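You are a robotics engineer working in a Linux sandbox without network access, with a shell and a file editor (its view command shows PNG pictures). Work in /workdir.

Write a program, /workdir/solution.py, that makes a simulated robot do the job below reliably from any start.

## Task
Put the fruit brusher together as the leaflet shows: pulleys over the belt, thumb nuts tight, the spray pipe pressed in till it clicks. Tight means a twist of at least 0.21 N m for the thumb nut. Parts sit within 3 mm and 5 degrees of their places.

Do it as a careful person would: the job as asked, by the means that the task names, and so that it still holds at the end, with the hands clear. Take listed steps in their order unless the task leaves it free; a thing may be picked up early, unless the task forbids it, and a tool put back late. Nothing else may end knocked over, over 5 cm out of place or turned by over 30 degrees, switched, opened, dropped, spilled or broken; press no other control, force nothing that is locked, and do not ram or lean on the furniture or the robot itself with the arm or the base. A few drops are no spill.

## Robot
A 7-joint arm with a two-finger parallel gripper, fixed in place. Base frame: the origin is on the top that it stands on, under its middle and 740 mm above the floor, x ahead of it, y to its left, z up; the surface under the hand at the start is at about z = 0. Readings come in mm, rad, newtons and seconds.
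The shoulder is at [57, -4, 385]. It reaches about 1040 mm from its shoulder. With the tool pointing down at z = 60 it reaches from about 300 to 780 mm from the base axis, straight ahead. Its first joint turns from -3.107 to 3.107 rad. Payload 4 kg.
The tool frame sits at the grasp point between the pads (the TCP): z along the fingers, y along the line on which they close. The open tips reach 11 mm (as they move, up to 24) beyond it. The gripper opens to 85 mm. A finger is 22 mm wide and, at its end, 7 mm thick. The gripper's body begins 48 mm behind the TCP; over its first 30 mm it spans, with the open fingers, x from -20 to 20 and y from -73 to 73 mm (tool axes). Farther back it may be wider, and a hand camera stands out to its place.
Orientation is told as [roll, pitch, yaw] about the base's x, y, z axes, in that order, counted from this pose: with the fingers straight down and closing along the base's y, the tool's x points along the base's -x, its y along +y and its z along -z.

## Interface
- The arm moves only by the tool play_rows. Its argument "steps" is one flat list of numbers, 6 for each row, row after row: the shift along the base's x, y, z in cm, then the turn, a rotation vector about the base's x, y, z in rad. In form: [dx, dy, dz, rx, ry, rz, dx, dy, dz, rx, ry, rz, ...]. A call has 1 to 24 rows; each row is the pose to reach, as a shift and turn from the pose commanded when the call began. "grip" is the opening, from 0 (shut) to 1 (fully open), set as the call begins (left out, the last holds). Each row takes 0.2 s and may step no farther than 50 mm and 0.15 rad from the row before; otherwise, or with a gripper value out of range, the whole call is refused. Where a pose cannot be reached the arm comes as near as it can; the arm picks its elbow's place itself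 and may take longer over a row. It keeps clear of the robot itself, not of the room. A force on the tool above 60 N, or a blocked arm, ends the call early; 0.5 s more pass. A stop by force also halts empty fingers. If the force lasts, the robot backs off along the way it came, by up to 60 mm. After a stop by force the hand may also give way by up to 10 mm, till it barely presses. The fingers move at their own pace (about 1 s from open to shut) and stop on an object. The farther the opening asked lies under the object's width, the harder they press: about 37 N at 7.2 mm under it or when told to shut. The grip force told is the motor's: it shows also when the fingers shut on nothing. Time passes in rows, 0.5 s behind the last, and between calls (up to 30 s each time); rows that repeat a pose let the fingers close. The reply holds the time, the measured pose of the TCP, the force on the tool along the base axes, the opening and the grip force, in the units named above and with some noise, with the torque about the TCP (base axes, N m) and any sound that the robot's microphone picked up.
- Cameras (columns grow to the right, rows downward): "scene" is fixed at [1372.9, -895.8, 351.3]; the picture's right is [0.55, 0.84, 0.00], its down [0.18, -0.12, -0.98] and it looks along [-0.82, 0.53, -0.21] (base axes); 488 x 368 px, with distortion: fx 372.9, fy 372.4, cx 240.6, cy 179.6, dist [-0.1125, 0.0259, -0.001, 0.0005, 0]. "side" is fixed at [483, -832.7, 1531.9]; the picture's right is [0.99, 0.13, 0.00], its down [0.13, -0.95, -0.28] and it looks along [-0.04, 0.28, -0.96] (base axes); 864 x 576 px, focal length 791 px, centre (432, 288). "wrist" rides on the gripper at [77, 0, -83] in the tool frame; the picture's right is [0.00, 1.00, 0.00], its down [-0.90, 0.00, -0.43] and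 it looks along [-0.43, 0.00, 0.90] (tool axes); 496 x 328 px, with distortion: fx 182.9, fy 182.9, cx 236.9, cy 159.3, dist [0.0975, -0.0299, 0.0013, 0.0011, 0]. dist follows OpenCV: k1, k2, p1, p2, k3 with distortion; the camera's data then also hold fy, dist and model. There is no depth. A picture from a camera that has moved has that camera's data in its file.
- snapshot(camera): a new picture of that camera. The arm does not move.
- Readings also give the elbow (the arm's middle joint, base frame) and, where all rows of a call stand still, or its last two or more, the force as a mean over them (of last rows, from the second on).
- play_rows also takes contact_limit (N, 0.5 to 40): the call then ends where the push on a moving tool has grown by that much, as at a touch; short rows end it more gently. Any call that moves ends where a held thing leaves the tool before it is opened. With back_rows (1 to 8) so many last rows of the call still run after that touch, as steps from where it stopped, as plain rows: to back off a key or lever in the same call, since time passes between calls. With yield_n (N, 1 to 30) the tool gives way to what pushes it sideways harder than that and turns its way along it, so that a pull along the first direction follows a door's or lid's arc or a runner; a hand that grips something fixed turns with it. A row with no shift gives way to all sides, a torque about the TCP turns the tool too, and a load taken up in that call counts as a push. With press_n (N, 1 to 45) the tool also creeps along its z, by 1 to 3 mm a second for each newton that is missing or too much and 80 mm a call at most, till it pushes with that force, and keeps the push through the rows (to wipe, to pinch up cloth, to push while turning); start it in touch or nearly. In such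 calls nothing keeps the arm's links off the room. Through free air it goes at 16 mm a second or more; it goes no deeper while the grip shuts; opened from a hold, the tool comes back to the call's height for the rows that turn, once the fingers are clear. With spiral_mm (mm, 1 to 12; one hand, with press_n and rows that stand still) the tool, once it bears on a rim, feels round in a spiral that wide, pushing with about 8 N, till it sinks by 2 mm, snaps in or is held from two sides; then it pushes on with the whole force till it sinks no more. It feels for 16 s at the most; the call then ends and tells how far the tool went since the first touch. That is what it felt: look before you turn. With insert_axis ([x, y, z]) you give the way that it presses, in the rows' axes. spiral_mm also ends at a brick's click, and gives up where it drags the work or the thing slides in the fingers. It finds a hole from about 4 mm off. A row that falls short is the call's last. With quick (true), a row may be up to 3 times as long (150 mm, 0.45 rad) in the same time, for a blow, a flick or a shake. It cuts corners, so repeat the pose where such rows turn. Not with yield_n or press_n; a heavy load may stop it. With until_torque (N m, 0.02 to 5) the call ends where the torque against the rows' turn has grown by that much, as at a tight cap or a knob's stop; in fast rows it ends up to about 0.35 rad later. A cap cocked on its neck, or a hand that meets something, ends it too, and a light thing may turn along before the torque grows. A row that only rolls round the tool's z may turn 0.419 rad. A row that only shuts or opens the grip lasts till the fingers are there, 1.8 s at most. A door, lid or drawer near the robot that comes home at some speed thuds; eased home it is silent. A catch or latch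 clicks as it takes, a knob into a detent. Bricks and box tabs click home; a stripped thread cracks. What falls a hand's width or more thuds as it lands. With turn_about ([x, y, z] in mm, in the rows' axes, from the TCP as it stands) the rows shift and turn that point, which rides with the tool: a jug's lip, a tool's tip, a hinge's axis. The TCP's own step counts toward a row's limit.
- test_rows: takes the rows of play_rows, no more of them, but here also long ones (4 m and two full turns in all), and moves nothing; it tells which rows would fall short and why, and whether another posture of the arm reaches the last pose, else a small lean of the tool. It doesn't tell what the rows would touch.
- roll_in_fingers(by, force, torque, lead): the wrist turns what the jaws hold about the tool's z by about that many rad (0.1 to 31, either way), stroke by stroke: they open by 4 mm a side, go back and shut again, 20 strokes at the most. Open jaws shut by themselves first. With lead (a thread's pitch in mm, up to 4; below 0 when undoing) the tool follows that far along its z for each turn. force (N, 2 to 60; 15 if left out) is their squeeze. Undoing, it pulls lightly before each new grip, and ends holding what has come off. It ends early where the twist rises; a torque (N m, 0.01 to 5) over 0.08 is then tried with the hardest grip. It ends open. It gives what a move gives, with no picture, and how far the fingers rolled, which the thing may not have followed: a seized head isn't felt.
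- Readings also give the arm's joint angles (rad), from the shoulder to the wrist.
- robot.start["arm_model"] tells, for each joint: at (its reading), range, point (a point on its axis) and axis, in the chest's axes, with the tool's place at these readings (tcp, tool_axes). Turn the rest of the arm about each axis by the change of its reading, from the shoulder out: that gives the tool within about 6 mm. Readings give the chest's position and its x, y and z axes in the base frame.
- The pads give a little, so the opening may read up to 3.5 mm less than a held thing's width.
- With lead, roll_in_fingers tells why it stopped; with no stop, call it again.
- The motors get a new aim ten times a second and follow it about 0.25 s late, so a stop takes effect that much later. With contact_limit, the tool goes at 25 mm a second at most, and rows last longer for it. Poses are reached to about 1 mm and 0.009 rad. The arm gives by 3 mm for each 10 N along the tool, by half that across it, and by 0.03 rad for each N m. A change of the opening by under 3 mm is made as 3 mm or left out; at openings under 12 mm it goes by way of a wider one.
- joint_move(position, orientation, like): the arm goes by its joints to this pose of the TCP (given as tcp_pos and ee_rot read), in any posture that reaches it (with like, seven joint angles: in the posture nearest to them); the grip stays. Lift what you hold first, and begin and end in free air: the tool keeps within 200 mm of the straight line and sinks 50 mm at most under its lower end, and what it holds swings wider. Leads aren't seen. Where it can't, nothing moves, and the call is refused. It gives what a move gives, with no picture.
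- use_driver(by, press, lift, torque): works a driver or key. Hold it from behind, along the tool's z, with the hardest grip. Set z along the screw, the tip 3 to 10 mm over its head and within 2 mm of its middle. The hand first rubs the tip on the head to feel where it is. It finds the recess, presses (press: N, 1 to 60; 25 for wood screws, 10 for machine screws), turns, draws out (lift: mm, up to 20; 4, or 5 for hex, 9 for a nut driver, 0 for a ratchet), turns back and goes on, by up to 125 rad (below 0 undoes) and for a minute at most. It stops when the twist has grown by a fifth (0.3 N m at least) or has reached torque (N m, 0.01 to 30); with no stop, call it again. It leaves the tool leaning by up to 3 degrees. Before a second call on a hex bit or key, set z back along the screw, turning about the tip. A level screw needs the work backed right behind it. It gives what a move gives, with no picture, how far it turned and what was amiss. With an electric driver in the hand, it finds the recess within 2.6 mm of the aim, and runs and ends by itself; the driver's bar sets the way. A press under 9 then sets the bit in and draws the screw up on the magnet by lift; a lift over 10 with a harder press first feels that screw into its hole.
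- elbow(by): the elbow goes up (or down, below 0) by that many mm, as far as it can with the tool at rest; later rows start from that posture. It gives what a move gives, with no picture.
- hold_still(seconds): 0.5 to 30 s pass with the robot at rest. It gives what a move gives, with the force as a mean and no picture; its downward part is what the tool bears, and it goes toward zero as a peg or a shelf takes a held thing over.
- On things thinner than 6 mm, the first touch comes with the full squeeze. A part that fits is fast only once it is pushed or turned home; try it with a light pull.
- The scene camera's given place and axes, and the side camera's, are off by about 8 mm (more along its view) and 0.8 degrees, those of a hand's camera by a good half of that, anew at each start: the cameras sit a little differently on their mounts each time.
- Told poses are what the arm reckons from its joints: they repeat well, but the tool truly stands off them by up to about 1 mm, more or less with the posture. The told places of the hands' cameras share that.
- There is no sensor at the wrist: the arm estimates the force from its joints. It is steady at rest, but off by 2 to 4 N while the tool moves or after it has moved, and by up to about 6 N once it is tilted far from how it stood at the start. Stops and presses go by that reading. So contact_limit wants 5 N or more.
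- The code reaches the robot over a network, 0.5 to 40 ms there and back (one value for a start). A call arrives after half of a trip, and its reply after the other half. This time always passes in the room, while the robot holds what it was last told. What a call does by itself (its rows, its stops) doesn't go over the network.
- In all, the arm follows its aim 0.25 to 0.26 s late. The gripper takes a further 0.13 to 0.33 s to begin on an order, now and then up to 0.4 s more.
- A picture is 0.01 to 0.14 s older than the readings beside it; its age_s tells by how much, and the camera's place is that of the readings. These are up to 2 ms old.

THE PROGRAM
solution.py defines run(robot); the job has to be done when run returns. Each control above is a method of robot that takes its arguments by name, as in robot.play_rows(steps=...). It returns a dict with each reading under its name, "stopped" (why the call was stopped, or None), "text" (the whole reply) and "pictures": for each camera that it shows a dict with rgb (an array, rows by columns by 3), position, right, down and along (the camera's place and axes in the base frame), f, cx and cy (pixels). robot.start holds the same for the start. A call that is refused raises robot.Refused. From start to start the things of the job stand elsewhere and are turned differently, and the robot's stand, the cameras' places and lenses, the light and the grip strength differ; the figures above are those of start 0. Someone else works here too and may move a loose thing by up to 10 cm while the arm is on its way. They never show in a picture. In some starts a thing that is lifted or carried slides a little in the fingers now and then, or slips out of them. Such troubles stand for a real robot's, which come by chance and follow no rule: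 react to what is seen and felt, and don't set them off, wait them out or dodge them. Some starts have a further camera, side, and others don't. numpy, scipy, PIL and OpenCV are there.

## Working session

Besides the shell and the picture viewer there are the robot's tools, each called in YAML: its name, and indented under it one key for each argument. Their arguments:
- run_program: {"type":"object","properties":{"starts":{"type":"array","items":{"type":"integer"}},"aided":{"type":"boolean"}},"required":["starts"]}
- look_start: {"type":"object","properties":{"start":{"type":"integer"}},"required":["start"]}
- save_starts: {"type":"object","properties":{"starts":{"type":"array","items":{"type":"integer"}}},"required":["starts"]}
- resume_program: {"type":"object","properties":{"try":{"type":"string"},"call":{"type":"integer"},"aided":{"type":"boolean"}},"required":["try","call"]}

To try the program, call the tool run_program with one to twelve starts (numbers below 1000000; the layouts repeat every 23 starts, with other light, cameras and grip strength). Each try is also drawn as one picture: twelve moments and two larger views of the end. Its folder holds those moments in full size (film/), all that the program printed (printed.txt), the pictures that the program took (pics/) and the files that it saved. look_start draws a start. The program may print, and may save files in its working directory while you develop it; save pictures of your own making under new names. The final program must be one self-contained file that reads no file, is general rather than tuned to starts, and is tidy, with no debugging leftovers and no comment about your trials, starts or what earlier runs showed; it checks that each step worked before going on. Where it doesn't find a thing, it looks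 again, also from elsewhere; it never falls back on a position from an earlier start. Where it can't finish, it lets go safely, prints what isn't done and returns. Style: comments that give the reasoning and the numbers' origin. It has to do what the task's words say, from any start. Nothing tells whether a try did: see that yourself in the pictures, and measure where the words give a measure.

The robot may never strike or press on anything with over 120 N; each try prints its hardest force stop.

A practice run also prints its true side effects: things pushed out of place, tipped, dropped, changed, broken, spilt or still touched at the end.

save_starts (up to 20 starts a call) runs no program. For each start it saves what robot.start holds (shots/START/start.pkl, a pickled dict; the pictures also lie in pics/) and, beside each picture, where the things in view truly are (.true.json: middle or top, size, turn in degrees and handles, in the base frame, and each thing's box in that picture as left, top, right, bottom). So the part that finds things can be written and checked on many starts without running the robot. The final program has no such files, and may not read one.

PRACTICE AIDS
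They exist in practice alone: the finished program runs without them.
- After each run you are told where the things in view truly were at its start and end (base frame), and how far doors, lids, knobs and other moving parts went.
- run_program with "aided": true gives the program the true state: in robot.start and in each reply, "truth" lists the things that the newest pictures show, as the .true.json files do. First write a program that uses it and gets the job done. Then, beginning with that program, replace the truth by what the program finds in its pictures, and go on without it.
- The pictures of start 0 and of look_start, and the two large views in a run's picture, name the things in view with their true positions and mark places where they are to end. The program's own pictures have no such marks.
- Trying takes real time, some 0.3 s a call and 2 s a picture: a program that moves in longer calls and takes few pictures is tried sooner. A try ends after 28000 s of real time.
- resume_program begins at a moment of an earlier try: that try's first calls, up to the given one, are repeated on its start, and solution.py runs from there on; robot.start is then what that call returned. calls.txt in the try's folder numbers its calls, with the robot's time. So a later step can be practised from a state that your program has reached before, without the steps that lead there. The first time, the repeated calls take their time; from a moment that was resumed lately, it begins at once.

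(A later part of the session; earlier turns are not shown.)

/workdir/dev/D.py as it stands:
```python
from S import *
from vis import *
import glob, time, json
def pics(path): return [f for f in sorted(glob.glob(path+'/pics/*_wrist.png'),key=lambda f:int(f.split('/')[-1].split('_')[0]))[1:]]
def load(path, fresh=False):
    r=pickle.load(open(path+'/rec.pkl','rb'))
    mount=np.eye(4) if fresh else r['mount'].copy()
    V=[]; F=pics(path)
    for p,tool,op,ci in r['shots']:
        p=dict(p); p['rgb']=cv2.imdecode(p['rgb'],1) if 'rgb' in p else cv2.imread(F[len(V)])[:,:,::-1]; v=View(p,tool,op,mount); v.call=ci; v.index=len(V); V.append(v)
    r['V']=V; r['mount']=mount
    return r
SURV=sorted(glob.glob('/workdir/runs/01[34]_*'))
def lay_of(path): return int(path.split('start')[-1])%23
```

run_program:
  starts: [920,923,926,929,932,933,935,938,939,940,941,942]

```text
start 920: the program ran to its end; ended at 967 s after 362 calls; force stops 0; side effects: none; picture: runs/047_start920/film.png
truly, at the start (base frame, mm): bearing block middle [647.0, -196.0, 15.0], turned 0.0 degrees; bearing block middle [663.0, -290.0, 15.0], turned 92.0 degrees; bearing block middle [943.0, -180.0, 15.0], turned 85.0 degrees; bearing block middle [539.0, -172.0, 15.0], turned 97.0 degrees; bearing block middle [685.0, -474.0, 15.0], turned -48.0 degrees; bearing block middle [810.0, -343.0, 15.0], turned 80.0 degrees; bearing block middle [617.0, -149.0, 15.0], turned -167.0 degrees; bearing block middle [622.0, -443.0, 15.0], turned -168.0 degrees; brush roller middle [163.0, -314.0, 33.0], turned -12.0 degrees; brush roller middle [11.0, -282.0, 33.0], turned -12.0 degrees; sponge roller middle [240.0, -330.0, 33.0], turned -12.0 degrees; sponge roller middle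 [87.0, -298.0, 33.0], turned -12.0 degrees; clamp bar middle [460.0, -524.0, 8.0], turned -175.0 degrees; clamp bar middle [741.0, -528.0, 8.0], turned 177.0 degrees; thumb nut middle [33.0, -490.0, 12.0], turned -55.0 degrees; thumb nut middle [251.0, -564.0, 12.0], turned -53.0 degrees
truly, at the end (base frame, mm): bearing block middle [431.0, -250.0, 60.0], turned 0.0 degrees; bearing block middle [373.0, -250.0, 60.0], turned -180.0 degrees; bearing block middle [373.0, -420.0, 60.0], turned -180.0 degrees; bearing block middle [547.0, -249.0, 60.0], turned 180.0 degrees; bearing block middle [489.0, -420.0, 60.0], turned 0.0 degrees; bearing block middle [431.0, -420.0, 60.0], turned 0.0 degrees; bearing block middle [489.0, -249.0, 60.0], turned 180.0 degrees; bearing block middle [547.0, -420.0, 60.0], turned 180.0 degrees; brush roller middle [372.0, -325.0, 65.0], turned 0.0 degrees; brush roller middle [430.0, -325.0, 65.0], turned 0.0 degrees; sponge roller middle [490.0, -323.0, 65.0], turned 0.0 degrees; sponge roller middle [547.0, -326.0, 65.0], turned 0.0 degrees; clamp bar middle [459.0, -250.0, 83.0], turned -180.0 degrees; clamp bar middle [461.0, -419.0, 83.0], turned 180.0 degrees; thumb nut middle [460.0, -420.0, 102.0], turned -52.0 degrees; thumb nut middle [460.0, -250.0, 102.0], turned -61.0 degrees
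The fruit brusher is put together.

start 923: the program ran to its end; ended at 897 s after 285 calls; force stops 0; side effects: none; picture: runs/047_start923/film.png
truly, at the start (base frame, mm): bearing block middle [497.0, 273.0, 15.0], turned 65.0 degrees; bearing block middle [648.0, 206.0, 15.0], turned -19.0 degrees; bearing block middle [735.0, 232.0, 15.0], turned -16.0 degrees; bearing block middle [596.0, -110.0, 15.0], turned -99.0 degrees; bearing block middle [582.0, 349.0, 15.0], turned -116.0 degrees; bearing block middle [600.0, 273.0, 15.0], turned 20.0 degrees; bearing block middle [743.0, 172.0, 15.0], turned 138.0 degrees; bearing block middle [644.0, 103.0, 15.0], turned 170.0 degrees; brush roller middle [219.0, -182.0, 33.0], turned 63.0 degrees; brush roller middle [148.0, -320.0, 33.0], turned 63.0 degrees; sponge roller middle [255.0, -113.0, 33.0], turned 63.0 degrees; sponge roller middle [183.0, -251.0, 33.0], turned 63.0 degrees; clamp bar middle [668.0, -128.0, 8.0], turned -139.0 degrees; clamp bar middle [761.0, 78.0, 8.0], turned 43.0 degrees; thumb nut middle [339.0, 145.0, 12.0], turned 172.0 degrees; thumb nut middle [483.0, -256.0, 12.0], turned -63.0 degrees
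truly, at the end (base frame, mm): bearing block middle [493.0, 140.0, 60.0], turned 45.0 degrees; bearing block middle [613.0, 19.0, 60.0], turned 45.0 degrees; bearing block middle [490.0, -104.0, 60.0], turned 45.0 degrees; bearing block middle [452.0, 98.0, 60.0], turned 45.0 degrees; bearing block middle [572.0, -22.0, 60.0], turned -135.0 degrees; bearing block middle [369.0, 16.0, 60.0], turned 45.0 degrees; bearing block middle [531.0, -63.0, 60.0], turned -135.0 degrees; bearing block middle [411.0, 57.0, 60.0], turned -135.0 degrees; brush roller middle [422.0, -37.0, 65.0], turned 45.0 degrees; brush roller middle [463.0, 5.0, 65.0], turned 45.0 degrees; sponge roller middle [504.0, 46.0, 65.0], turned 45.0 degrees; sponge roller middle [546.0, 87.0, 65.0], turned 45.0 degrees; clamp bar middle [431.0, 77.0, 83.0], turned -135.0 degrees; clamp bar middle [552.0, -43.0, 83.0], turned 45.0 degrees; thumb nut middle [552.0, -43.0, 102.0], turned 131.0 degrees; thumb nut middle [431.0, 78.0, 102.0], turned -48.0 degrees
The fruit brusher is put together.

start 926: the program ran to its end; ended at 921 s after 318 calls; force stops 0; side effects: none; picture: runs/047_start926/film.png
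truly, at the start (base frame, mm): bearing block middle [893.0, 312.0, 15.0], turned 138.0 degrees; bearing block middle [708.0, 58.0, 15.0], turned -76.0 degrees; bearing block middle [777.0, 36.0, 15.0], turned -110.0 degrees; bearing block middle [751.0, -9.0, 15.0], turned -159.0 degrees; bearing block middle [638.0, -38.0, 15.0], turned -43.0 degrees; bearing block middle [423.0, 205.0, 15.0], turned -80.0 degrees; bearing block middle [618.0, 131.0, 15.0], turned -114.0 degrees; bearing block middle [607.0, 185.0, 15.0], turned 132.0 degrees; brush roller middle [197.0, -158.0, 33.0], turned 40.0 degrees; brush roller middle [77.0, -258.0, 33.0], turned 40.0 degrees; sponge roller middle [257.0, -107.0, 33.0], turned 40.0 degrees; sponge roller middle [137.0, -208.0, 33.0], turned 40.0 degrees; clamp bar middle [498.0, -174.0, 8.0], turned 44.0 degrees; clamp bar middle [892.0, 140.0, 8.0], turned -127.0 degrees; thumb nut middle [615.0, -167.0, 12.0], turned -1.0 degrees; thumb nut middle [361.0, -229.0, 12.0], turned -60.0 degrees
truly, at the end (base frame, mm): bearing block middle [490.0, -104.0, 60.0], turned -135.0 degrees; bearing block middle [614.0, 19.0, 60.0], turned 45.0 degrees; bearing block middle [531.0, -63.0, 60.0], turned -135.0 degrees; bearing block middle [572.0, -23.0, 60.0], turned -135.0 degrees; bearing block middle [370.0, 16.0, 60.0], turned 45.0 degrees; bearing block middle [493.0, 139.0, 60.0], turned -135.0 degrees; bearing block middle [451.0, 98.0, 60.0], turned -135.0 degrees; bearing block middle [411.0, 57.0, 60.0], turned -135.0 degrees; brush roller middle [423.0, -37.0, 65.0], turned 45.0 degrees; brush roller middle [464.0, 4.0, 65.0], turned 45.0 degrees; sponge roller middle [546.0, 87.0, 65.0], turned 45.0 degrees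; sponge roller middle [503.0, 46.0, 65.0], turned 45.0 degrees; clamp bar middle [431.0, 77.0, 83.0], turned 45.0 degrees; clamp bar middle [552.0, -42.0, 83.0], turned -135.0 degrees; thumb nut middle [431.0, 78.0, 102.0], turned -7.0 degrees; thumb nut middle [552.0, -43.0, 102.0], turned -50.0 degrees
The fruit brusher is put together.

start 929: the program ran to its end; ended at 931 s after 340 calls; force stops 0; side effects: none; picture: runs/047_start929/film.png
truly, at the start (base frame, mm): bearing block middle [412.0, 434.0, 15.0], turned -180.0 degrees; bearing block middle [168.0, 317.0, 15.0], turned -97.0 degrees; bearing block middle [-88.0, 421.0, 15.0], turned -147.0 degrees; bearing block middle [221.0, 339.0, 15.0], turned 159.0 degrees; bearing block middle [219.0, 206.0, 15.0], turned -114.0 degrees; bearing block middle [223.0, 149.0, 15.0], turned 178.0 degrees; bearing block middle [124.0, 333.0, 15.0], turned 117.0 degrees; bearing block middle [55.0, 328.0, 15.0], turned -47.0 degrees; brush roller middle [706.0, 265.0, 33.0], turned -165.0 degrees; brush roller middle [857.0, 305.0, 33.0], turned -165.0 degrees; sponge roller middle [630.0, 245.0, 33.0], turned -165.0 degrees; sponge roller middle [781.0, 285.0, 33.0], turned -165.0 degrees; clamp bar middle [490.0, 526.0, 8.0], turned 4.0 degrees; clamp bar middle [196.0, 487.0, 8.0], turned -173.0 degrees; thumb nut middle [427.0, 106.0, 12.0], turned -161.0 degrees; thumb nut middle [587.0, 455.0, 12.0], turned -56.0 degrees
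truly, at the end (base frame, mm): bearing block middle [361.0, 371.0, 60.0], turned -180.0 degrees; bearing block middle [361.0, 200.0, 60.0], turned 180.0 degrees; bearing block middle [419.0, 370.0, 60.0], turned 0.0 degrees; bearing block middle [477.0, 370.0, 60.0], turned 180.0 degrees; bearing block middle [303.0, 370.0, 60.0], turned 0.0 degrees; bearing block middle [477.0, 200.0, 60.0], turned 179.0 degrees; bearing block middle [303.0, 200.0, 60.0], turned 0.0 degrees; bearing block middle [419.0, 200.0, 60.0], turned 180.0 degrees; brush roller middle [419.0, 276.0, 65.0], turned 180.0 degrees; brush roller middle [477.0, 274.0, 65.0], turned 180.0 degrees; sponge roller middle [360.0, 275.0, 65.0], turned 180.0 degrees; sponge roller middle [303.0, 274.0, 65.0], turned -180.0 degrees; clamp bar middle [390.0, 370.0, 83.0], turned 0.0 degrees; clamp bar middle [390.0, 200.0, 83.0], turned -180.0 degrees; thumb nut middle [390.0, 370.0, 102.0], turned -143.0 degrees; thumb nut middle [390.0, 200.0, 102.0], turned -93.0 degrees
The fruit brusher is put together.

start 932: the program ran to its end; ended at 1157 s after 490 calls; force stops 0; side effects: none; picture: runs/047_start932/film.png
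truly, at the start (base frame, mm): bearing block middle [199.0, 425.0, 15.0], turned -153.0 degrees; bearing block middle [248.0, 295.0, 15.0], turned -175.0 degrees; bearing block middle [127.0, 433.0, 15.0], turned 0.0 degrees; bearing block middle [201.0, 286.0, 15.0], turned 143.0 degrees; bearing block middle [-31.0, 425.0, 15.0], turned 164.0 degrees; bearing block middle [152.0, 119.0, 15.0], turned 150.0 degrees; bearing block middle [417.0, 477.0, 15.0], turned 86.0 degrees; bearing block middle [-30.0, 240.0, 15.0], turned 18.0 degrees; brush roller middle [727.0, 284.0, 33.0], turned 178.0 degrees; brush roller middle [883.0, 278.0, 33.0], turned 178.0 degrees; sponge roller middle [650.0, 287.0, 33.0], turned 178.0 degrees; sponge roller middle [805.0, 281.0, 33.0], turned 178.0 degrees; clamp bar middle [446.0, 545.0, 8.0], turned 165.0 degrees; clamp bar middle [206.0, 488.0, 8.0], turned -177.0 degrees; thumb nut middle [676.0, 472.0, 12.0], turned 124.0 degrees; thumb nut middle [592.0, 481.0, 12.0], turned -67.0 degrees
truly, at the end (base frame, mm): bearing block middle [528.0, 420.0, 60.0], turned 180.0 degrees; bearing block middle [469.0, 250.0, 60.0], turned -180.0 degrees; bearing block middle [353.0, 250.0, 60.0], turned 0.0 degrees; bearing block middle [528.0, 250.0, 60.0], turned 0.0 degrees; bearing block middle [411.0, 250.0, 60.0], turned 0.0 degrees; bearing block middle [411.0, 420.0, 60.0], turned 180.0 degrees; bearing block middle [469.0, 420.0, 60.0], turned 1.0 degrees; bearing block middle [353.0, 420.0, 60.0], turned 180.0 degrees; brush roller middle [469.0, 326.0, 65.0], turned 1.0 degrees; brush roller middle [528.0, 324.0, 65.0], turned 180.0 degrees; sponge roller middle [411.0, 327.0, 65.0], turned 180.0 degrees; sponge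 roller middle [352.0, 324.0, 65.0], turned 180.0 degrees; clamp bar middle [440.0, 420.0, 83.0], turned -180.0 degrees; clamp bar middle [440.0, 250.0, 83.0], turned -180.0 degrees; thumb nut middle [440.0, 250.0, 102.0], turned 87.0 degrees; thumb nut middle [440.0, 420.0, 102.0], turned -97.0 degrees
The fruit brusher is put together.

start 933: the program ran to its end; ended at 887 s after 316 calls; force stops 0; side effects: none; picture: runs/047_start933/film.png
truly, at the start (base frame, mm): bearing block middle [602.0, -158.0, 15.0], turned -7.0 degrees; bearing block middle [540.0, -520.0, 15.0], turned -47.0 degrees; bearing block middle [640.0, -258.0, 15.0], turned 13.0 degrees; bearing block middle [639.0, -424.0, 15.0], turned -91.0 degrees; bearing block middle [486.0, -152.0, 15.0], turned 161.0 degrees; bearing block middle [704.0, -383.0, 15.0], turned 98.0 degrees; bearing block middle [715.0, -274.0, 15.0], turned 85.0 degrees; bearing block middle [725.0, -538.0, 15.0], turned -136.0 degrees; brush roller middle [148.0, -317.0, 33.0], turned -19.0 degrees; brush roller middle [1.0, -267.0, 33.0], turned -19.0 degrees; sponge roller middle [222.0, -342.0, 33.0], turned -19.0 degrees; sponge roller middle [75.0, -292.0, 33.0], turned -19.0 degrees; clamp bar middle [348.0, -524.0, 8.0], turned 2.0 degrees; clamp bar middle [690.0, -490.0, 8.0], turned -1.0 degrees; thumb nut middle [70.0, -485.0, 12.0], turned -71.0 degrees; thumb nut middle [180.0, -524.0, 12.0], turned -174.0 degrees
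truly, at the end (base frame, mm): bearing block middle [489.0, -249.0, 60.0], turned 0.0 degrees; bearing block middle [373.0, -250.0, 60.0], turned 0.0 degrees; bearing block middle [431.0, -250.0, 60.0], turned 0.0 degrees; bearing block middle [489.0, -420.0, 60.0], turned 0.0 degrees; bearing block middle [547.0, -250.0, 60.0], turned -180.0 degrees; bearing block middle [431.0, -420.0, 60.0], turned 180.0 degrees; bearing block middle [547.0, -420.0, 60.0], turned 180.0 degrees; bearing block middle [373.0, -420.0, 60.0], turned 0.0 degrees; brush roller middle [372.0, -325.0, 65.0], turned 0.0 degrees; brush roller middle [430.0, -327.0, 65.0], turned 0.0 degrees; sponge roller middle [488.0, -325.0, 65.0], turned 0.0 degrees; sponge roller middle [547.0, -325.0, 65.0], turned 0.0 degrees; clamp bar middle [459.0, -250.0, 83.0], turned 0.0 degrees; clamp bar middle [460.0, -420.0, 83.0], turned 0.0 degrees; thumb nut middle [460.0, -420.0, 102.0], turned -50.0 degrees; thumb nut middle [460.0, -250.0, 102.0], turned 175.0 degrees
The fruit brusher is put together.

start 935: the program ran to its end; ended at 1013 s after 376 calls; force stops 0; side effects: none; picture: runs/047_start935/film.png
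truly, at the start (base frame, mm): bearing block middle [638.0, 450.0, 15.0], turned -173.0 degrees; bearing block middle [913.0, 469.0, 15.0], turned -59.0 degrees; bearing block middle [594.0, 364.0, 15.0], turned 21.0 degrees; bearing block middle [751.0, 192.0, 15.0], turned 11.0 degrees; bearing block middle [840.0, 96.0, 15.0], turned 115.0 degrees; bearing block middle [734.0, 278.0, 15.0], turned -2.0 degrees; bearing block middle [675.0, 287.0, 15.0], turned -162.0 degrees; bearing block middle [938.0, 377.0, 15.0], turned -127.0 degrees; brush roller middle [340.0, -85.0, 33.0], turned 61.0 degrees; brush roller middle [263.0, -221.0, 33.0], turned 61.0 degrees; sponge roller middle [378.0, -17.0, 33.0], turned 61.0 degrees; sponge roller middle [301.0, -153.0, 33.0], turned 61.0 degrees; clamp bar middle [663.0, 13.0, 8.0], turned 60.0 degrees; clamp bar middle [845.0, 186.0, 8.0], turned 52.0 degrees; thumb nut middle [568.0, -147.0, 12.0], turned -32.0 degrees; thumb nut middle [534.0, -206.0, 12.0], turned 103.0 degrees
truly, at the end (base frame, mm): bearing block middle [684.0, 160.0, 60.0], turned -135.0 degrees; bearing block middle [561.0, 37.0, 60.0], turned 45.0 degrees; bearing block middle [564.0, 281.0, 60.0], turned 45.0 degrees; bearing block middle [481.0, 199.0, 60.0], turned 45.0 degrees; bearing block middle [643.0, 119.0, 60.0], turned -135.0 degrees; bearing block middle [440.0, 158.0, 60.0], turned 45.0 degrees; bearing block middle [522.0, 240.0, 60.0], turned -135.0 degrees; bearing block middle [602.0, 78.0, 60.0], turned -135.0 degrees; brush roller middle [534.0, 146.0, 65.0], turned 45.0 degrees; brush roller middle [493.0, 105.0, 65.0], turned 45.0 degrees; sponge roller middle [574.0, 188.0, 65.0], turned 45.0 degrees; sponge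 roller middle [617.0, 228.0, 65.0], turned 45.0 degrees; clamp bar middle [502.0, 220.0, 83.0], turned 45.0 degrees; clamp bar middle [622.0, 98.0, 83.0], turned 45.0 degrees; thumb nut middle [502.0, 219.0, 102.0], turned -7.0 degrees; thumb nut middle [622.0, 99.0, 102.0], turned 86.0 degrees
The fruit brusher is put together.

start 938: the program ran to its end; ended at 912 s after 306 calls; force stops 0; side effects: none; picture: runs/047_start938/film.png
truly, at the start (base frame, mm): bearing block middle [756.0, -280.0, 15.0], turned 142.0 degrees; bearing block middle [936.0, -399.0, 15.0], turned -11.0 degrees; bearing block middle [613.0, -73.0, 15.0], turned 156.0 degrees; bearing block middle [563.0, -68.0, 15.0], turned 38.0 degrees; bearing block middle [664.0, -146.0, 15.0], turned 3.0 degrees; bearing block middle [756.0, -330.0, 15.0], turned -57.0 degrees; bearing block middle [742.0, -222.0, 15.0], turned -41.0 degrees; bearing block middle [459.0, -79.0, 15.0], turned 91.0 degrees; brush roller middle [154.0, -253.0, 33.0], turned 4.0 degrees; brush roller middle [-2.0, -263.0, 33.0], turned 4.0 degrees; sponge roller middle [232.0, -248.0, 33.0], turned 4.0 degrees; sponge roller middle [76.0, -258.0, 33.0], turned 4.0 degrees; clamp bar middle [406.0, -453.0, 8.0], turned 4.0 degrees; clamp bar middle [633.0, -358.0, 8.0], turned 71.0 degrees; thumb nut middle [492.0, -395.0, 12.0], turned 140.0 degrees; thumb nut middle [135.0, -453.0, 12.0], turned 68.0 degrees
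truly, at the end (base frame, mm): bearing block middle [489.0, -320.0, 60.0], turned -180.0 degrees; bearing block middle [373.0, -320.0, 60.0], turned -1.0 degrees; bearing block middle [431.0, -150.0, 60.0], turned -179.0 degrees; bearing block middle [489.0, -150.0, 60.0], turned 0.0 degrees; bearing block middle [373.0, -150.0, 60.0], turned 0.0 degrees; bearing block middle [431.0, -320.0, 60.0], turned 1.0 degrees; bearing block middle [547.0, -321.0, 60.0], turned 0.0 degrees; bearing block middle [547.0, -150.0, 60.0], turned 180.0 degrees; brush roller middle [373.0, -225.0, 65.0], turned 0.0 degrees; brush roller middle [431.0, -224.0, 65.0], turned 0.0 degrees; sponge roller middle [547.0, -224.0, 65.0], turned 0.0 degrees; sponge roller middle [489.0, -224.0, 65.0], turned 0.0 degrees; clamp bar middle [459.0, -150.0, 83.0], turned 0.0 degrees; clamp bar middle [459.0, -319.0, 83.0], turned 180.0 degrees; thumb nut middle [460.0, -150.0, 102.0], turned 177.0 degrees; thumb nut middle [460.0, -320.0, 102.0], turned 71.0 degrees
The fruit brusher is put together.

start 939: the program ran to its end; ended at 861 s after 297 calls; force stops 0; side effects: none; picture: runs/047_start939/film.png
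truly, at the start (base frame, mm): bearing block middle [694.0, 141.0, 15.0], turned -52.0 degrees; bearing block middle [693.0, 265.0, 15.0], turned -34.0 degrees; bearing block middle [891.0, 101.0, 15.0], turned 144.0 degrees; bearing block middle [757.0, 171.0, 15.0], turned 117.0 degrees; bearing block middle [761.0, -24.0, 15.0], turned -25.0 degrees; bearing block middle [614.0, 262.0, 15.0], turned -178.0 degrees; bearing block middle [697.0, 199.0, 15.0], turned -113.0 degrees; bearing block middle [509.0, 240.0, 15.0], turned 87.0 degrees; brush roller middle [235.0, -146.0, 33.0], turned 36.0 degrees; brush roller middle [108.0, -237.0, 33.0], turned 36.0 degrees; sponge roller middle [298.0, -100.0, 33.0], turned 36.0 degrees; sponge roller middle [171.0, -191.0, 33.0], turned 36.0 degrees; clamp bar middle [563.0, -140.0, 8.0], turned -155.0 degrees; clamp bar middle [751.0, 79.0, 8.0], turned 53.0 degrees; thumb nut middle [275.0, -321.0, 12.0], turned -68.0 degrees; thumb nut middle [490.0, -274.0, 12.0], turned -139.0 degrees
truly, at the end (base frame, mm): bearing block middle [411.0, 58.0, 60.0], turned 45.0 degrees; bearing block middle [614.0, 19.0, 60.0], turned 45.0 degrees; bearing block middle [490.0, -105.0, 60.0], turned -135.0 degrees; bearing block middle [531.0, -64.0, 60.0], turned -135.0 degrees; bearing block middle [573.0, -22.0, 60.0], turned 45.0 degrees; bearing block middle [451.0, 98.0, 60.0], turned -135.0 degrees; bearing block middle [370.0, 17.0, 60.0], turned -135.0 degrees; bearing block middle [493.0, 139.0, 60.0], turned 45.0 degrees; brush roller middle [463.0, 6.0, 65.0], turned 45.0 degrees; brush roller middle [422.0, -36.0, 65.0], turned 45.0 degrees; sponge roller middle [505.0, 46.0, 65.0], turned 45.0 degrees;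 sponge roller middle [545.0, 86.0, 65.0], turned 45.0 degrees; clamp bar middle [431.0, 78.0, 83.0], turned -135.0 degrees; clamp bar middle [552.0, -43.0, 83.0], turned 45.0 degrees; thumb nut middle [552.0, -43.0, 102.0], turned -49.0 degrees; thumb nut middle [431.0, 78.0, 102.0], turned -138.0 degrees
The fruit brusher is put together.

start 940: the program ran to its end; ended at 933 s after 334 calls; force stops 0; side effects: none; picture: runs/047_start940/film.png
truly, at the start (base frame, mm): bearing block middle [637.0, -68.0, 15.0], turned 37.0 degrees; bearing block middle [602.0, 245.0, 15.0], turned -125.0 degrees; bearing block middle [719.0, 287.0, 15.0], turned 49.0 degrees; bearing block middle [559.0, 400.0, 15.0], turned -4.0 degrees; bearing block middle [839.0, 441.0, 15.0], turned 17.0 degrees; bearing block middle [710.0, 222.0, 15.0], turned 141.0 degrees; bearing block middle [650.0, 233.0, 15.0], turned 67.0 degrees; bearing block middle [610.0, 305.0, 15.0], turned -30.0 degrees; brush roller middle [220.0, -122.0, 33.0], turned 67.0 degrees; brush roller middle [159.0, -266.0, 33.0], turned 67.0 degrees; sponge roller middle [251.0, -51.0, 33.0], turned 67.0 degrees; sponge roller middle [190.0, -194.0, 33.0], turned 67.0 degrees; clamp bar middle [621.0, -16.0, 8.0], turned 47.0 degrees; clamp bar middle [822.0, 136.0, 8.0], turned 25.0 degrees; thumb nut middle [479.0, -209.0, 12.0], turned 93.0 degrees; thumb nut middle [374.0, -253.0, 12.0], turned -173.0 degrees
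truly, at the end (base frame, mm): bearing block middle [493.0, 210.0, 60.0], turned 45.0 degrees; bearing block middle [452.0, 169.0, 60.0], turned -135.0 degrees; bearing block middle [531.0, 8.0, 60.0], turned 46.0 degrees; bearing block middle [614.0, 90.0, 60.0], turned 45.0 degrees; bearing block middle [490.0, -33.0, 60.0], turned 45.0 degrees; bearing block middle [572.0, 49.0, 60.0], turned -135.0 degrees; bearing block middle [370.0, 87.0, 60.0], turned 45.0 degrees; bearing block middle [411.0, 127.0, 60.0], turned 45.0 degrees; brush roller middle [423.0, 34.0, 65.0], turned 45.0 degrees; brush roller middle [464.0, 75.0, 65.0], turned 45.0 degrees; sponge roller middle [505.0, 117.0, 65.0], turned 45.0 degrees; sponge roller middle [546.0, 158.0, 65.0], turned 45.0 degrees; clamp bar middle [431.0, 149.0, 83.0], turned 45.0 degrees; clamp bar middle [552.0, 29.0, 83.0], turned 45.0 degrees; thumb nut middle [431.0, 148.0, 102.0], turned 84.0 degrees; thumb nut middle [552.0, 28.0, 102.0], turned -145.0 degrees
The fruit brusher is put together.

start 941: the program ran to its end; ended at 1021 s after 372 calls; force stops 0; side effects: none; picture: runs/047_start941/film.png
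truly, at the start (base frame, mm): bearing block middle [521.0, 283.0, 15.0], turned 22.0 degrees; bearing block middle [784.0, 410.0, 15.0], turned -112.0 degrees; bearing block middle [902.0, 328.0, 15.0], turned -35.0 degrees; bearing block middle [717.0, 44.0, 15.0], turned 89.0 degrees; bearing block middle [700.0, 197.0, 15.0], turned -80.0 degrees; bearing block middle [816.0, 485.0, 15.0], turned 4.0 degrees; bearing block middle [668.0, 250.0, 15.0], turned 144.0 degrees; bearing block middle [559.0, 314.0, 15.0], turned 45.0 degrees; brush roller middle [305.0, -112.0, 33.0], turned 47.0 degrees; brush roller middle [199.0, -226.0, 33.0], turned 47.0 degrees; sponge roller middle [358.0, -55.0, 33.0], turned 47.0 degrees; sponge roller middle [252.0, -169.0, 33.0], turned 47.0 degrees; clamp bar middle [681.0, -56.0, 8.0], turned 47.0 degrees; clamp bar middle [876.0, 104.0, 8.0], turned -144.0 degrees; thumb nut middle [675.0, -144.0, 12.0], turned -21.0 degrees; thumb nut middle [601.0, -190.0, 12.0], turned -125.0 degrees
truly, at the end (base frame, mm): bearing block middle [564.0, 210.0, 60.0], turned 45.0 degrees; bearing block middle [643.0, 49.0, 60.0], turned 45.0 degrees; bearing block middle [561.0, -34.0, 60.0], turned -135.0 degrees; bearing block middle [441.0, 87.0, 60.0], turned 45.0 degrees; bearing block middle [684.0, 89.0, 60.0], turned -135.0 degrees; bearing block middle [602.0, 7.0, 60.0], turned 45.0 degrees; bearing block middle [482.0, 128.0, 60.0], turned -135.0 degrees; bearing block middle [523.0, 169.0, 60.0], turned 45.0 degrees; brush roller middle [535.0, 75.0, 65.0], turned 45.0 degrees; brush roller middle [493.0, 34.0, 65.0], turned 45.0 degrees; sponge roller middle [576.0, 116.0, 65.0], turned 45.0 degrees; sponge roller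 middle [617.0, 157.0, 65.0], turned 45.0 degrees; clamp bar middle [502.0, 148.0, 83.0], turned 45.0 degrees; clamp bar middle [622.0, 28.0, 83.0], turned -135.0 degrees; thumb nut middle [502.0, 148.0, 102.0], turned -48.0 degrees; thumb nut middle [622.0, 28.0, 102.0], turned -140.0 degrees
The fruit brusher is put together.

start 942: the program ran to its end; ended at 319 s after 190 calls; force stops 0; side effects: none; picture: runs/047_start942/film.png
truly, at the start (base frame, mm): bearing block middle [440.0, 241.0, 15.0], turned -178.0 degrees; bearing block middle [642.0, 142.0, 15.0], turned 16.0 degrees; bearing block middle [581.0, 110.0, 15.0], turned -171.0 degrees; bearing block middle [556.0, 320.0, 15.0], turned -25.0 degrees; bearing block middle [490.0, 261.0, 15.0], turned -155.0 degrees; bearing block middle [672.0, 107.0, 15.0], turned -122.0 degrees; bearing block middle [399.0, 211.0, 15.0], turned -108.0 degrees; bearing block middle [331.0, 157.0, 15.0], turned -23.0 degrees; brush roller middle [178.0, -180.0, 33.0], turned 40.0 degrees; brush roller middle [59.0, -281.0, 33.0], turned 40.0 degrees; sponge roller middle [238.0, -130.0, 33.0], turned 40.0 degrees; sponge roller middle [118.0, -231.0, 33.0], turned 40.0 degrees; clamp bar middle [555.0, -84.0, 8.0], turned 62.0 degrees; clamp bar middle [821.0, 332.0, 8.0], turned 160.0 degrees; thumb nut middle [629.0, -121.0, 12.0], turned -74.0 degrees; thumb nut middle [325.0, -375.0, 12.0], turned -89.0 degrees
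truly, at the end (base frame, mm): bearing block middle [340.0, 57.0, 60.0], turned -135.0 degrees; bearing block middle [419.0, -104.0, 60.0], turned 45.0 degrees; bearing block middle [501.0, -23.0, 60.0], turned -135.0 degrees; bearing block middle [460.0, -63.0, 60.0], turned 45.0 degrees; bearing block middle [542.0, 19.0, 60.0], turned -135.0 degrees; bearing block middle [300.0, 16.0, 60.0], turned -135.0 degrees; bearing block middle [380.0, 98.0, 60.0], turned -135.0 degrees; bearing block middle [422.0, 139.0, 60.0], turned 45.0 degrees; brush roller middle [178.0, -180.0, 33.0], turned 40.0 degrees; brush roller middle [394.0, 4.0, 65.0], turned 45.0 degrees; sponge roller middle [434.0, 44.0, 65.0], turned 45.0 degrees; sponge roller middle [119.0, -231.0, 33.0], turned 40.0 degrees; clamp bar middle [555.0, -84.0, 8.0], turned 62.0 degrees; clamp bar middle [821.0, 332.0, 8.0], turned 160.0 degrees; thumb nut middle [629.0, -121.0, 12.0], turned -74.0 degrees; thumb nut middle [325.0, -375.0, 12.0], turned -89.0 degrees
Stopped: a sponge roller could not be put down
Not fitted: brush roller (1 of 2), sponge roller (2 of 2), spray pipe (1 of 1), clamp bar (2 of 2), thumb nut (2 of 2)
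```

```bash
cd /workdir; sed -n '/PLAN [bs][rp].* roller/,/PLAN clamp/p' runs/047_start932/log.txt | awk '/PLAN clamp/{exit} {print}' | cut -c1-200 | grep -v "  frame"; echo; sed -n '/PLAN [bs][rp].* roller/,$p' runs/047_start942/log.txt | cut -c1-220 | grep -v "  frame"
```

```text
285s c176 v45 PLAN sponge roller at [650.5 296.2  32.8] up 1 r661 lean 0>0 w52/70  to [29.  0. 65.] q3 -0.4
298s c179 v46   reloc sponge roller 0.86 [ 0.2 -1.3 -0.1  0.  -0.   0.5]
311s c185 v47   held 0.80 [-0.1  0.2  0.1  0.8  0.  -0.2] slid 0.81 [-0.1  0.2  0.2  0.9  0.  -0.2] 
314s c187 v47   insert 0 [ 0.2  0.  -0.3] [1.3, 0.2, 0.7] 
318s c190 v48   inspect 0.86 [-0.   0.1 -0.7  0.6  0.  -0.2]
318s c190 v48 PLAN brush roller at [728.7 293.3  33. ] up 1 r728 lean 10>35 w52/70  to [-29.   0.  65.] q3 -0.7
325s c193 v49   reloc brush roller 0.78 [ 1.2 -0.6 -0.3 -0.   0.  -0. ]
330s c197 v49    DROP [725.9 294.3  78.3] 31.2 {'contact_limit': 20} stopped in row 8: the held thing left the tool; the commanded pose is now the measured one
330s c197 v49 SETBACK stopped in row 8: the held thing left the tool; the commanded pose is now the measured one
344s c204 v51 PLAN brush roller at [730.3 295.2  32.7] up 1 r730 lean 10>35 w52/70  to [-29.   0.  65.] q3 -0.0
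355s c207 v52   reloc brush roller 0.78 [-0.2  0.1  0.3  0.  -0.  -0.3]
367s c213 v53   held 0.55 [-0.6  0.1  0.  -0.6  0.  -0.1] slid 0.67 [-0.7 -0.9  0.7  1.2  0.  -0.3] 
370s c215 v53   insert 0 [-0.3  0.7  0.1] [0.8, -1.4, 2.6] 
374s c218 v54   inspect 0.74 [ 0.6 -0.7 -0.2 -0.1 -0.   0.5]
374s c218 v54 PLAN sponge roller at [807.  290.3  33.3] up 1 r797 lean 20>35 w52/70  to [87.  0. 65.] q3 -0.3
379s c221 v55   reloc sponge roller 0.69 [ 0.4 -1.1 -0.4 -0.   0.   0.1]
394s c227 v56   held 0.77 [ 0.5 -0.5  0.1  0.6  0.  -0.2] slid 0.77 [ 0.7 -0.5  0.5  0.8 -0.  -0.3] 
397s c229 v56   insert 0 [ 0.3 -0.6 -0.2] [3.9, 0.3, 3.8] 
401s c232 v57   inspect 0.81 [ 1.2  0.3  0.7 -0.2 -0.   0. ]
401s c232 v57 PLAN brush roller at [884. 287.  33.] up 1 r863 lean 33>33 w52/70  to [-87.   0.  65.] q3 0.7
407s c235 v58   reloc brush roller 0.63 [ 0.3  0.3 -0.2 -0.  -0.  -0.1]
420s c241 v59   held 0.57 [-0.8 -0.   0.2  0.2 -0.  -0.2] slid 0.77 [-1.4 -2.1 -1.4  0.2  0.1 -0.3] SLID
424s c243 v59   insert 0 [-0.9  0.3 -2. ] [-1.2, 1.7, -1.7] 
426s c246 v60   inspect 0.92 [-0.   0.1 -0.7  0.6  0.   0.5]

249s c162 v46 PLAN brush roller at [  65.8 -289.5   32.6] up 1 r290 lean 0>0 w52/70  to [-29.   0.  65.] q3 0.3
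270s c165 v47   reloc brush roller 0.72 [-0.1  0.9  0.1  0.   0.   0. ]
284s c171 v48   held 0.49 [ 0.1  0.2  0.1 -0.1  0.   0.1] slid 0.62 [-0.  -0.7  0.8  1.7 -0.   0.1] 
287s c173 v48   insert 0 [ 0.4  0.2 -0.1] [-1.1, -1.6, 2.7] 
290s c176 v49   inspect 0.66 [ 0.4 -0.6 -0.4  0.2 -0.   0. ]
290s c176 v49 PLAN sponge roller at [ 244.  -138.5   32.6] up 1 r231 lean 20>35 w52/70  to [29.  0. 65.] q3 0.3
298s c179 v50   reloc sponge roller 0.79 [ 0.5  0.1  0.2 -0.  -0.   0. ]
310s c185 v51   held 0.38 [ 0.4 -0.2  0.2  0.2 -0.  -0.2] slid 0.59 [ 0.7 -3.9  1.3  1.9  0.  -0.7] SLID
310s c185 v51 SETBACK a sponge roller has slid too far in the fingers
317s c190 v51 END Not fitted: brush roller (1 of 2), sponge roller (2 of 2), spray pipe (1 of 1), clamp bar (2 of 2), thumb nut (2 of 2)
```

```bash
cd /workdir; for s in 920 923 926 929 933 935 938 939 940 941; do echo == $s; grep -h "SETBACK\|SLID$\|spiral\|STOP\|perched" runs/047_start$s/log.txt | cut -c1-170; done; grep -c PLAN runs/047_start932/log.txt; grep "SETBACK" runs/047_start932/log.txt | cut -c1-150
```

```text
== 920
170s c112 v31 SETBACK the fingers missed a bearing block
510s c305 v72    STOP stopped in row 4: it sank and bears again, or is held from two sides; the commanded pose is now the measured o [ 461.2 -418.9  107.3] [-1.4, -1.0, -
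510s c306 v72   spiral 0 [ 1.3  2.4 -3.3] [-1.9, -0.7, 0.2] []
== 923
== 926
77s c46 v17    STOP stopped in row 4: it sank and bears again, or is held from two sides; the commanded pose is now the measured o [494.5 140.1  81.5] [-0.1, 0.1, 0.5]
78s c47 v17   spiral 0 [0.6 0.1 0.5] [0.2, 0.1, 0.4] []
233s c143 v38   held 0.47 [-0.6 -0.1 -0.2 -0.1 -0.  -0. ] slid 0.63 [-1.  -2.6  1.4  1.1  0.1 -0.3] SLID
467s c258 v62    STOP stopped in row 4: it sank and bears again, or is held from two sides; the commanded pose is now the measured o [552.4 -41.8 106.9] [-0.3, -0.7, 1.1]
468s c259 v62   spiral 0 [ 1.6  0.7 -2.2] [1.0, 0.0, 0.0] []
== 929
88s c55 v23   held 0.52 [-0.8  0.1 -0.3 -0.   0.3 -0. ] slid 0.88 [-0.7  0.  -3.2 -0.1  0.2 -0. ] SLID
161s c100 v32 SETBACK stopped in row 12: the held thing left the tool; the commanded pose is now the measured one
306s c188 v51   held 0.45 [ 0.6 -0.2  0.1  0.  -0.1 -0. ] slid 0.83 [ 0.9 -0.2 -3.3  0.1  1.6  0. ] SLID
450s c263 v67    STOP stopped in row 4: it sank and bears again, or is held from two sides; the commanded pose is now the measured o [389.3 200.1 107.3] [0.9, 0.8, 2.4]
451s c264 v67   spiral 0 [ 0.2  0.8 -3. ] [0.5, 1.2, 2.6] []
488s c290 v73   held 0.66 [-0.5 -0.3 -1.   0.   0.2 -0. ] slid 0.78 [ 2.  -0.3 -3.6 -0.  -1.7  0. ] SLID
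== 933
== 935
116s c76 v24    STOP stopped in row 4: it sank and bears again, or is held from two sides; the commanded pose is now the measured o [479.1 197.2  81. ] [1.2, -0.9, 1.6]
117s c77 v24   spiral 0 [-0.5  0.8  0.4] [0.5, -1.0, 0.7] []
156s c93 v27   spiral 0 [-1.   0.3 -0.4] [1.6, 0.1, 0.8] []
350s c208 v50    STOP stopped in row 4: it sank and bears again, or is held from two sides; the commanded pose is now the measured o [561.2  38.7  81.1] [1.4, -1.1, 1.6]
351s c209 v50   spiral 0 [-0.2  1.   0.2] [1.4, -0.8, 1.5] []
== 938
93s c47 v17   spiral 0 [-1.  -0.5  0.1] [-0.2, 0.2, 1.4] []
282s c161 v41   spiral 0 [-0.2 -0.3  0.1] [2.5, 0.4, 0.1] []
382s c204 v50   held 0.62 [ 0.1  0.1 -0.4  0.  -0.   0.2] slid 0.83 [ 0.1 -1.  -0.5 -0.  -0.   0.2] SLID
== 939
86s c57 v20   held 0.51 [ 0.5  0.2  0.5  0.   0.2 -0. ] slid 0.87 [-0.6  0.2 -2.3  0.1 -0.5 -0. ] SLID
223s c141 v38   held 0.81 [ 0.4 -0.1  0.1  0.   0.1  0. ] slid 0.94 [ 1.6 -0.1  1.5 -0.  -2.3  0. ] SLID
== 940
258s c165 v46   held 0.54 [-1.   0.3  0.1 -0.  -0.1 -0. ] slid 0.74 [-5.1  0.3  0.1  0.   8.  -0. ] SLID
290s c182 v49    STOP stopped in row 4: it sank and bears again, or is held from two sides; the commanded pose is now the measured o [489.2 -32.8  82. ] [0.3, -1.1, 1.3]
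292s c183 v49   spiral 0 [-0.4  0.6  0.6] [0.1, -0.7, 1.2] []
== 941
73s c48 v18    STOP stopped in row 4: it sank and bears again, or is held from two sides; the commanded pose is now the measured o [564.2 211.   81.2] [-2.5, 0.9, 0.5]
74s c49 v18   spiral 0 [-0.3 -0.  -0.4] [-2.0, 0.9, 0.2] []
209s c134 v36    STOP stopped in row 4: it sank and bears again, or is held from two sides; the commanded pose is now the measured o [643.2  49.7  81.7] [-0.2, 1.0, 1.1]
210s c135 v36   spiral 0 [0.3 1.1 0.5] [0.4, 1.1, 0.4] []
256s c164 v42    STOP stopped in row 4: it sank and bears again, or is held from two sides; the commanded pose is now the measured o [602.5   7.7  81.4] [-1.6, 0.3, 0.7]
257s c165 v42   spiral 0 [ 0.2 -0.2  0.4] [-1.3, 0.4, 0.0] []
298s c189 v47   held 0.58 [-0.1 -0.1  0.1  0.   0.   0. ] slid 0.83 [-0.1 -3.5  0.2  0.9 -0.  -0. ] SLID
471s c255 v61   held 0.56 [-0.6  0.3  0.  -0.2 -0.  -0. ] slid 0.71 [-0.5 -0.8  0.1  1.3  0.  -0.1] SLID
30
330s c197 v49 SETBACK stopped in row 8: the held thing left the tool; the commanded pose is now the measured one
461s c268 v64 SETBACK stopped in row 4: the held thing left the tool; the commanded pose is now the measured one
978s c367 v84 SETBACK a spray pipe does not sit right
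983s c370 v84 SETBACK something holds the hand back
986s c373 v84 SETBACK something holds the hand back
989s c376 v84 SETBACK something holds the hand back
1058s c423 v98 SETBACK a spray pipe does not sit right
1101s c451 v103 SETBACK a spray pipe does not sit right
1106s c454 v103 SETBACK something holds the hand back
1108s c457 v104 SETBACK a spray pipe lies otherwise than planned
```

```bash
cd /workdir; sed -n '/PLAN spray/,$p' runs/047_start932/log.txt | cut -c1-220 | grep -v "  frame"; cd dev; cat g8.py; python g8.py 047_932:49 047_932:50 047_932:51 047_932:52 047_932:53 047_932:54
```

```text
929s c336 v78 PLAN spray pipe at [ 60.6 343.9 100.4] up 1 r371 lean 25>25 w12/29  to [-134.     0.   153.5] q3 0.7
937s c340 v79   reloc spray pipe 0.87 [ 0.1 -1.  -0.3 -0.  -0.  -0.2]
948s c346 v80   held 0.84 [ 0.1  1.2 -0.3  0.1 -0.1  0.1] slid 0.85 [ 0.1  1.2 -0.2  0.1 -0.1  0.1] 
948s c346 v80   held 0.84 [ 0.1  1.2 -0.3  0.1 -0.1  0.1] slid 0.85 [-0.1  1.5  0.1 -0.1 -0.1  0. ] 
953s c348 v80   insert 0 [ 0.9 -0.1  1.5] [0.4, -0.9, 7.4] 
955s c350 v80 press 15 [0.9 0.1 1.4] [1.2, -0.6, 1.3]
958s c352 v80 press 21 [571.9 362.3 170.5] [-0.5, -1.3, 1.6]
960s c354 v80 press 27 [574.2 362.6 170.2] [-0.8, -1.0, 3.6]
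962s c356 v80 press 33 [574.3 362.6 169.7] [-3.3, -1.2, 1.7]
976s c365 v83   reloc spray pipe 0.41 [-20.8 -12.5  -0.3   0.    0.   -3.4]
978s c367 v84   reloc spray pipe 0.65 [ 14.5 -23.1   0.1  -0.   -0.    0.2]
978s c367 v84 SETBACK a spray pipe does not sit right
978s c367 v84 PLAN spray pipe at [576.8 347.  106.3] up 1 r634 lean 25>25 w12/29  to [-134.     0.   153.5] q3 -0.1
983s c370 v84 SETBACK something holds the hand back
983s c370 v84 PLAN spray pipe at [576.8 347.  106.3] up 1 r634 lean 25>25 w12/29  to [-134.     0.   153.5] q3 -0.0
986s c373 v84 SETBACK something holds the hand back
986s c373 v84 PLAN spray pipe at [576.8 347.  106.3] up 1 r634 lean 25>25 w12/29  to [-134.     0.   153.5] q3 -0.0
989s c376 v84 SETBACK something holds the hand back
1000s c383 v87   reloc spray pipe 0.28 [ 6.7  4.2  6.5  0.  -0.  -5.2]
1003s c385 v88   reloc spray pipe 0.39 [  -0.2  -14.4   -0.1 -179.8   -0.    -0. ]
1004s c387 v89   reloc spray pipe 0.40 [ -0.1  12.3 -14.1  -0.4   0.   -0. ]
1012s c391 v91   reloc spray pipe 0.30 [ 8.6  6.7  6.5  0.  -0.  -5. ]
1012s c391 v91   perched spray pipe 0.76 [-133.4    0.8  156.8    0.2    0.2   -0. ]
1012s c391 v91 PLAN spray pipe at [573.8 334.5 156.5] up 1 r624 lean 25>25 w12/29  to [-134.     0.   153.5] q3 -0.1
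1016s c394 v92   reloc spray pipe 0.90 [-0.1 -0.4 -0.   1.3  0.9 -0.5]
1025s c400 v93   held 0.74 [ 0.2  0.1 -0.2 -0.4 -0.8  0. ] slid 0.76 [ 0.2  0.2  0.  -0.4 -0.8  0. ] 
1025s c400 v93   held 0.74 [ 0.2  0.1 -0.2 -0.4 -0.8  0. ] slid 0.73 [-0.8 -0.8 -2.1 -2.9 -2.1  1.1] 
1030s c402 v93   insert 0 [ 0.9 -0.4  2.8] [0.3, -4.2, 7.2] 
1032s c404 v93 press 15 [2.1 1.  2.1] [-0.3, -2.2, 1.9]
1034s c406 v93 press 21 [572.8 364.1 171.4] [1.5, -2.7, 2.8]
1036s c408 v93 press 27 [572.1 364.  171.2] [-1.8, -1.0, 3.9]
1039s c410 v93 press 33 [573.4 363.7 170.8] [-1.6, -0.4, 3.4]
1054s c419 v96   reloc spray pipe 0.43 [ -0.2  17.  -17.3  -1.4   0.    0. ]
1055s c421 v97   reloc spray pipe 0.43 [-0.1 15.6 -0.  -0.1  0.   0. ]
1058s c423 v98   perched spray pipe 0.87 [-133.5   -0.1  156.2    0.1    0.4    0.1]
1058s c423 v98 SETBACK a spray pipe does not sit right
1058s c423 v98 PLAN spray pipe at [573.9 335.3 155.9] up 1 r624 lean 25>24 w12/29  to [-134.     0.   153.5] q3 0.3
1064s c426 v99   reloc spray pipe 0.92 [-0.6  0.3  0.2  1.3  0.1 -0.5]
1073s c432 v100   held 0.79 [-0.2 -0.2 -0.  -0.9 -0.9  0.4] slid 0.79 [-0.2 -0.2 -0.  -0.9 -0.9  0.4] 
1073s c432 v100   held 0.79 [-0.2 -0.2 -0.  -0.9 -0.9  0.4] slid 0.76 [-0.6 -0.7 -0.6 -2.1 -1.6  0.8] 
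1077s c434 v100   insert 0 [ 0.4 -0.5  1. ] [-0.9, -1.8, 5.5] 
1079s c436 v100 press 15 [1.4 0.3 0.9] [1.2, -3.5, -0.4]
1082s c438 v100 press 21 [571.8 363.8 170. ] [0.7, -1.7, 4.2]
1084s c440 v100 press 27 [574.1 363.5 169.6] [0.3, -3.4, 1.6]
1086s c442 v100 press 33 [574.2 363.6 169.2] [-2.2, -1.0, 6.1]
1101s c451 v103   reloc spray pipe 0.60 [ 14.4 -18.9   0.2  -0.   -0.    0.3]
1101s c451 v103 SETBACK a spray pipe does not sit right
1101s c451 v103 PLAN spray pipe at [576.7 349.8 106.3] up 1 r635 lean 25>25 w12/29  to [-134.     0.   153.5] q3 -0.1
1106s c454 v103 SETBACK something holds the hand back
1106s c454 v103 PLAN spray pipe at [576.7 349.8 106.3] up 1 r635 lean 25>25 w12/29  to [-134.     0.   153.5] q3 -0.0
1108s c457 v104   reloc spray pipe 0.62 [ -9.1  -1.  -93.9  -0.1  90.    0.1]
1108s c457 v104 SETBACK a spray pipe lies otherwise than planned
1120s c464 v107   reloc spray pipe 0.39 [ 0.  -4.7 -0.   0.1  0.  -0. ]
1121s c466 v108   reloc spray pipe 0.38 [ -0.2  20.2 -14.5 179.8  -0.    0. ]
1129s c470 v110   reloc spray pipe 0.34 [ 0.  20.7 -0.1 -0.   0.   6.6]
1129s c470 v110   perched spray pipe 0.79 [-133.7    0.9  157.2    0.2    0.1   -0. ]
1129s c470 v110 PLAN spray pipe at [574.1 334.4 156.9] up 1 r624 lean 25>25 w12/29  to [-134.     0.   153.5] q3 -0.1
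1134s c473 v111   reloc spray pipe 0.92 [-0.4 -0.8 -0.4  0.9  0.7 -0.4]
1142s c479 v112   held 0.79 [-0.1 -1.  -0.4 -0.9 -0.5  0.3] slid 0.80 [-0.1 -1.  -0.3 -0.9 -0.4  0.3] 
1142s c479 v112   held 0.79 [-0.1 -1.  -0.4 -0.9 -0.5  0.3] slid 0.74 [-1.5 -0.8 -3.4 -2.9 -1.4  1.3] 
1147s c481 v112   insert 0 [0.7 0.5 2.7] [0.5, -0.5, 6.9] 
1149s c483 v112 press 15 [1.3 0.5 2.5] [0.4, -1.4, 2.9]
1149s c484 v112     heard: snap
1151s c485 v112 press 21 [568.7 362.3 170.4] [-2.7, -3.4, 2.5]
1154s c488 v113   inspect 0.89 [-0.4  0.4  0.7  1.   0.4 -0.3]
1156s c490 v113 END The fruit brusher is put together.
# g8.py run:view[:crop] ... ; shows the noted fits (any kind) over the views
from D import *
import sys
SH={s.name:s for s in list(COUNTS)+[FRAME]}; R={}; ims=[]
for a in sys.argv[1:]:
    f=a.split(':'); run=glob.glob('/workdir/runs/'+f[0].replace('_','_start'))[0]; i=int(f[1]); r=R.get(run) or R.setdefault(run,load(run))
    its=[(SH[n],p) for k,j,n,p,sh in r['notes'] if j==i and k in ('relocate','inspect','perched','held') and p is not None]
    c=int(f[2]) if len(f)>2 else None
    ims.append(draw(r['V'][i],its,max(1,160//c) if c else 1,crop=c,text=a))
tile(ims,3 if len(ims)>4 else 2,'../v/a.png')
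```

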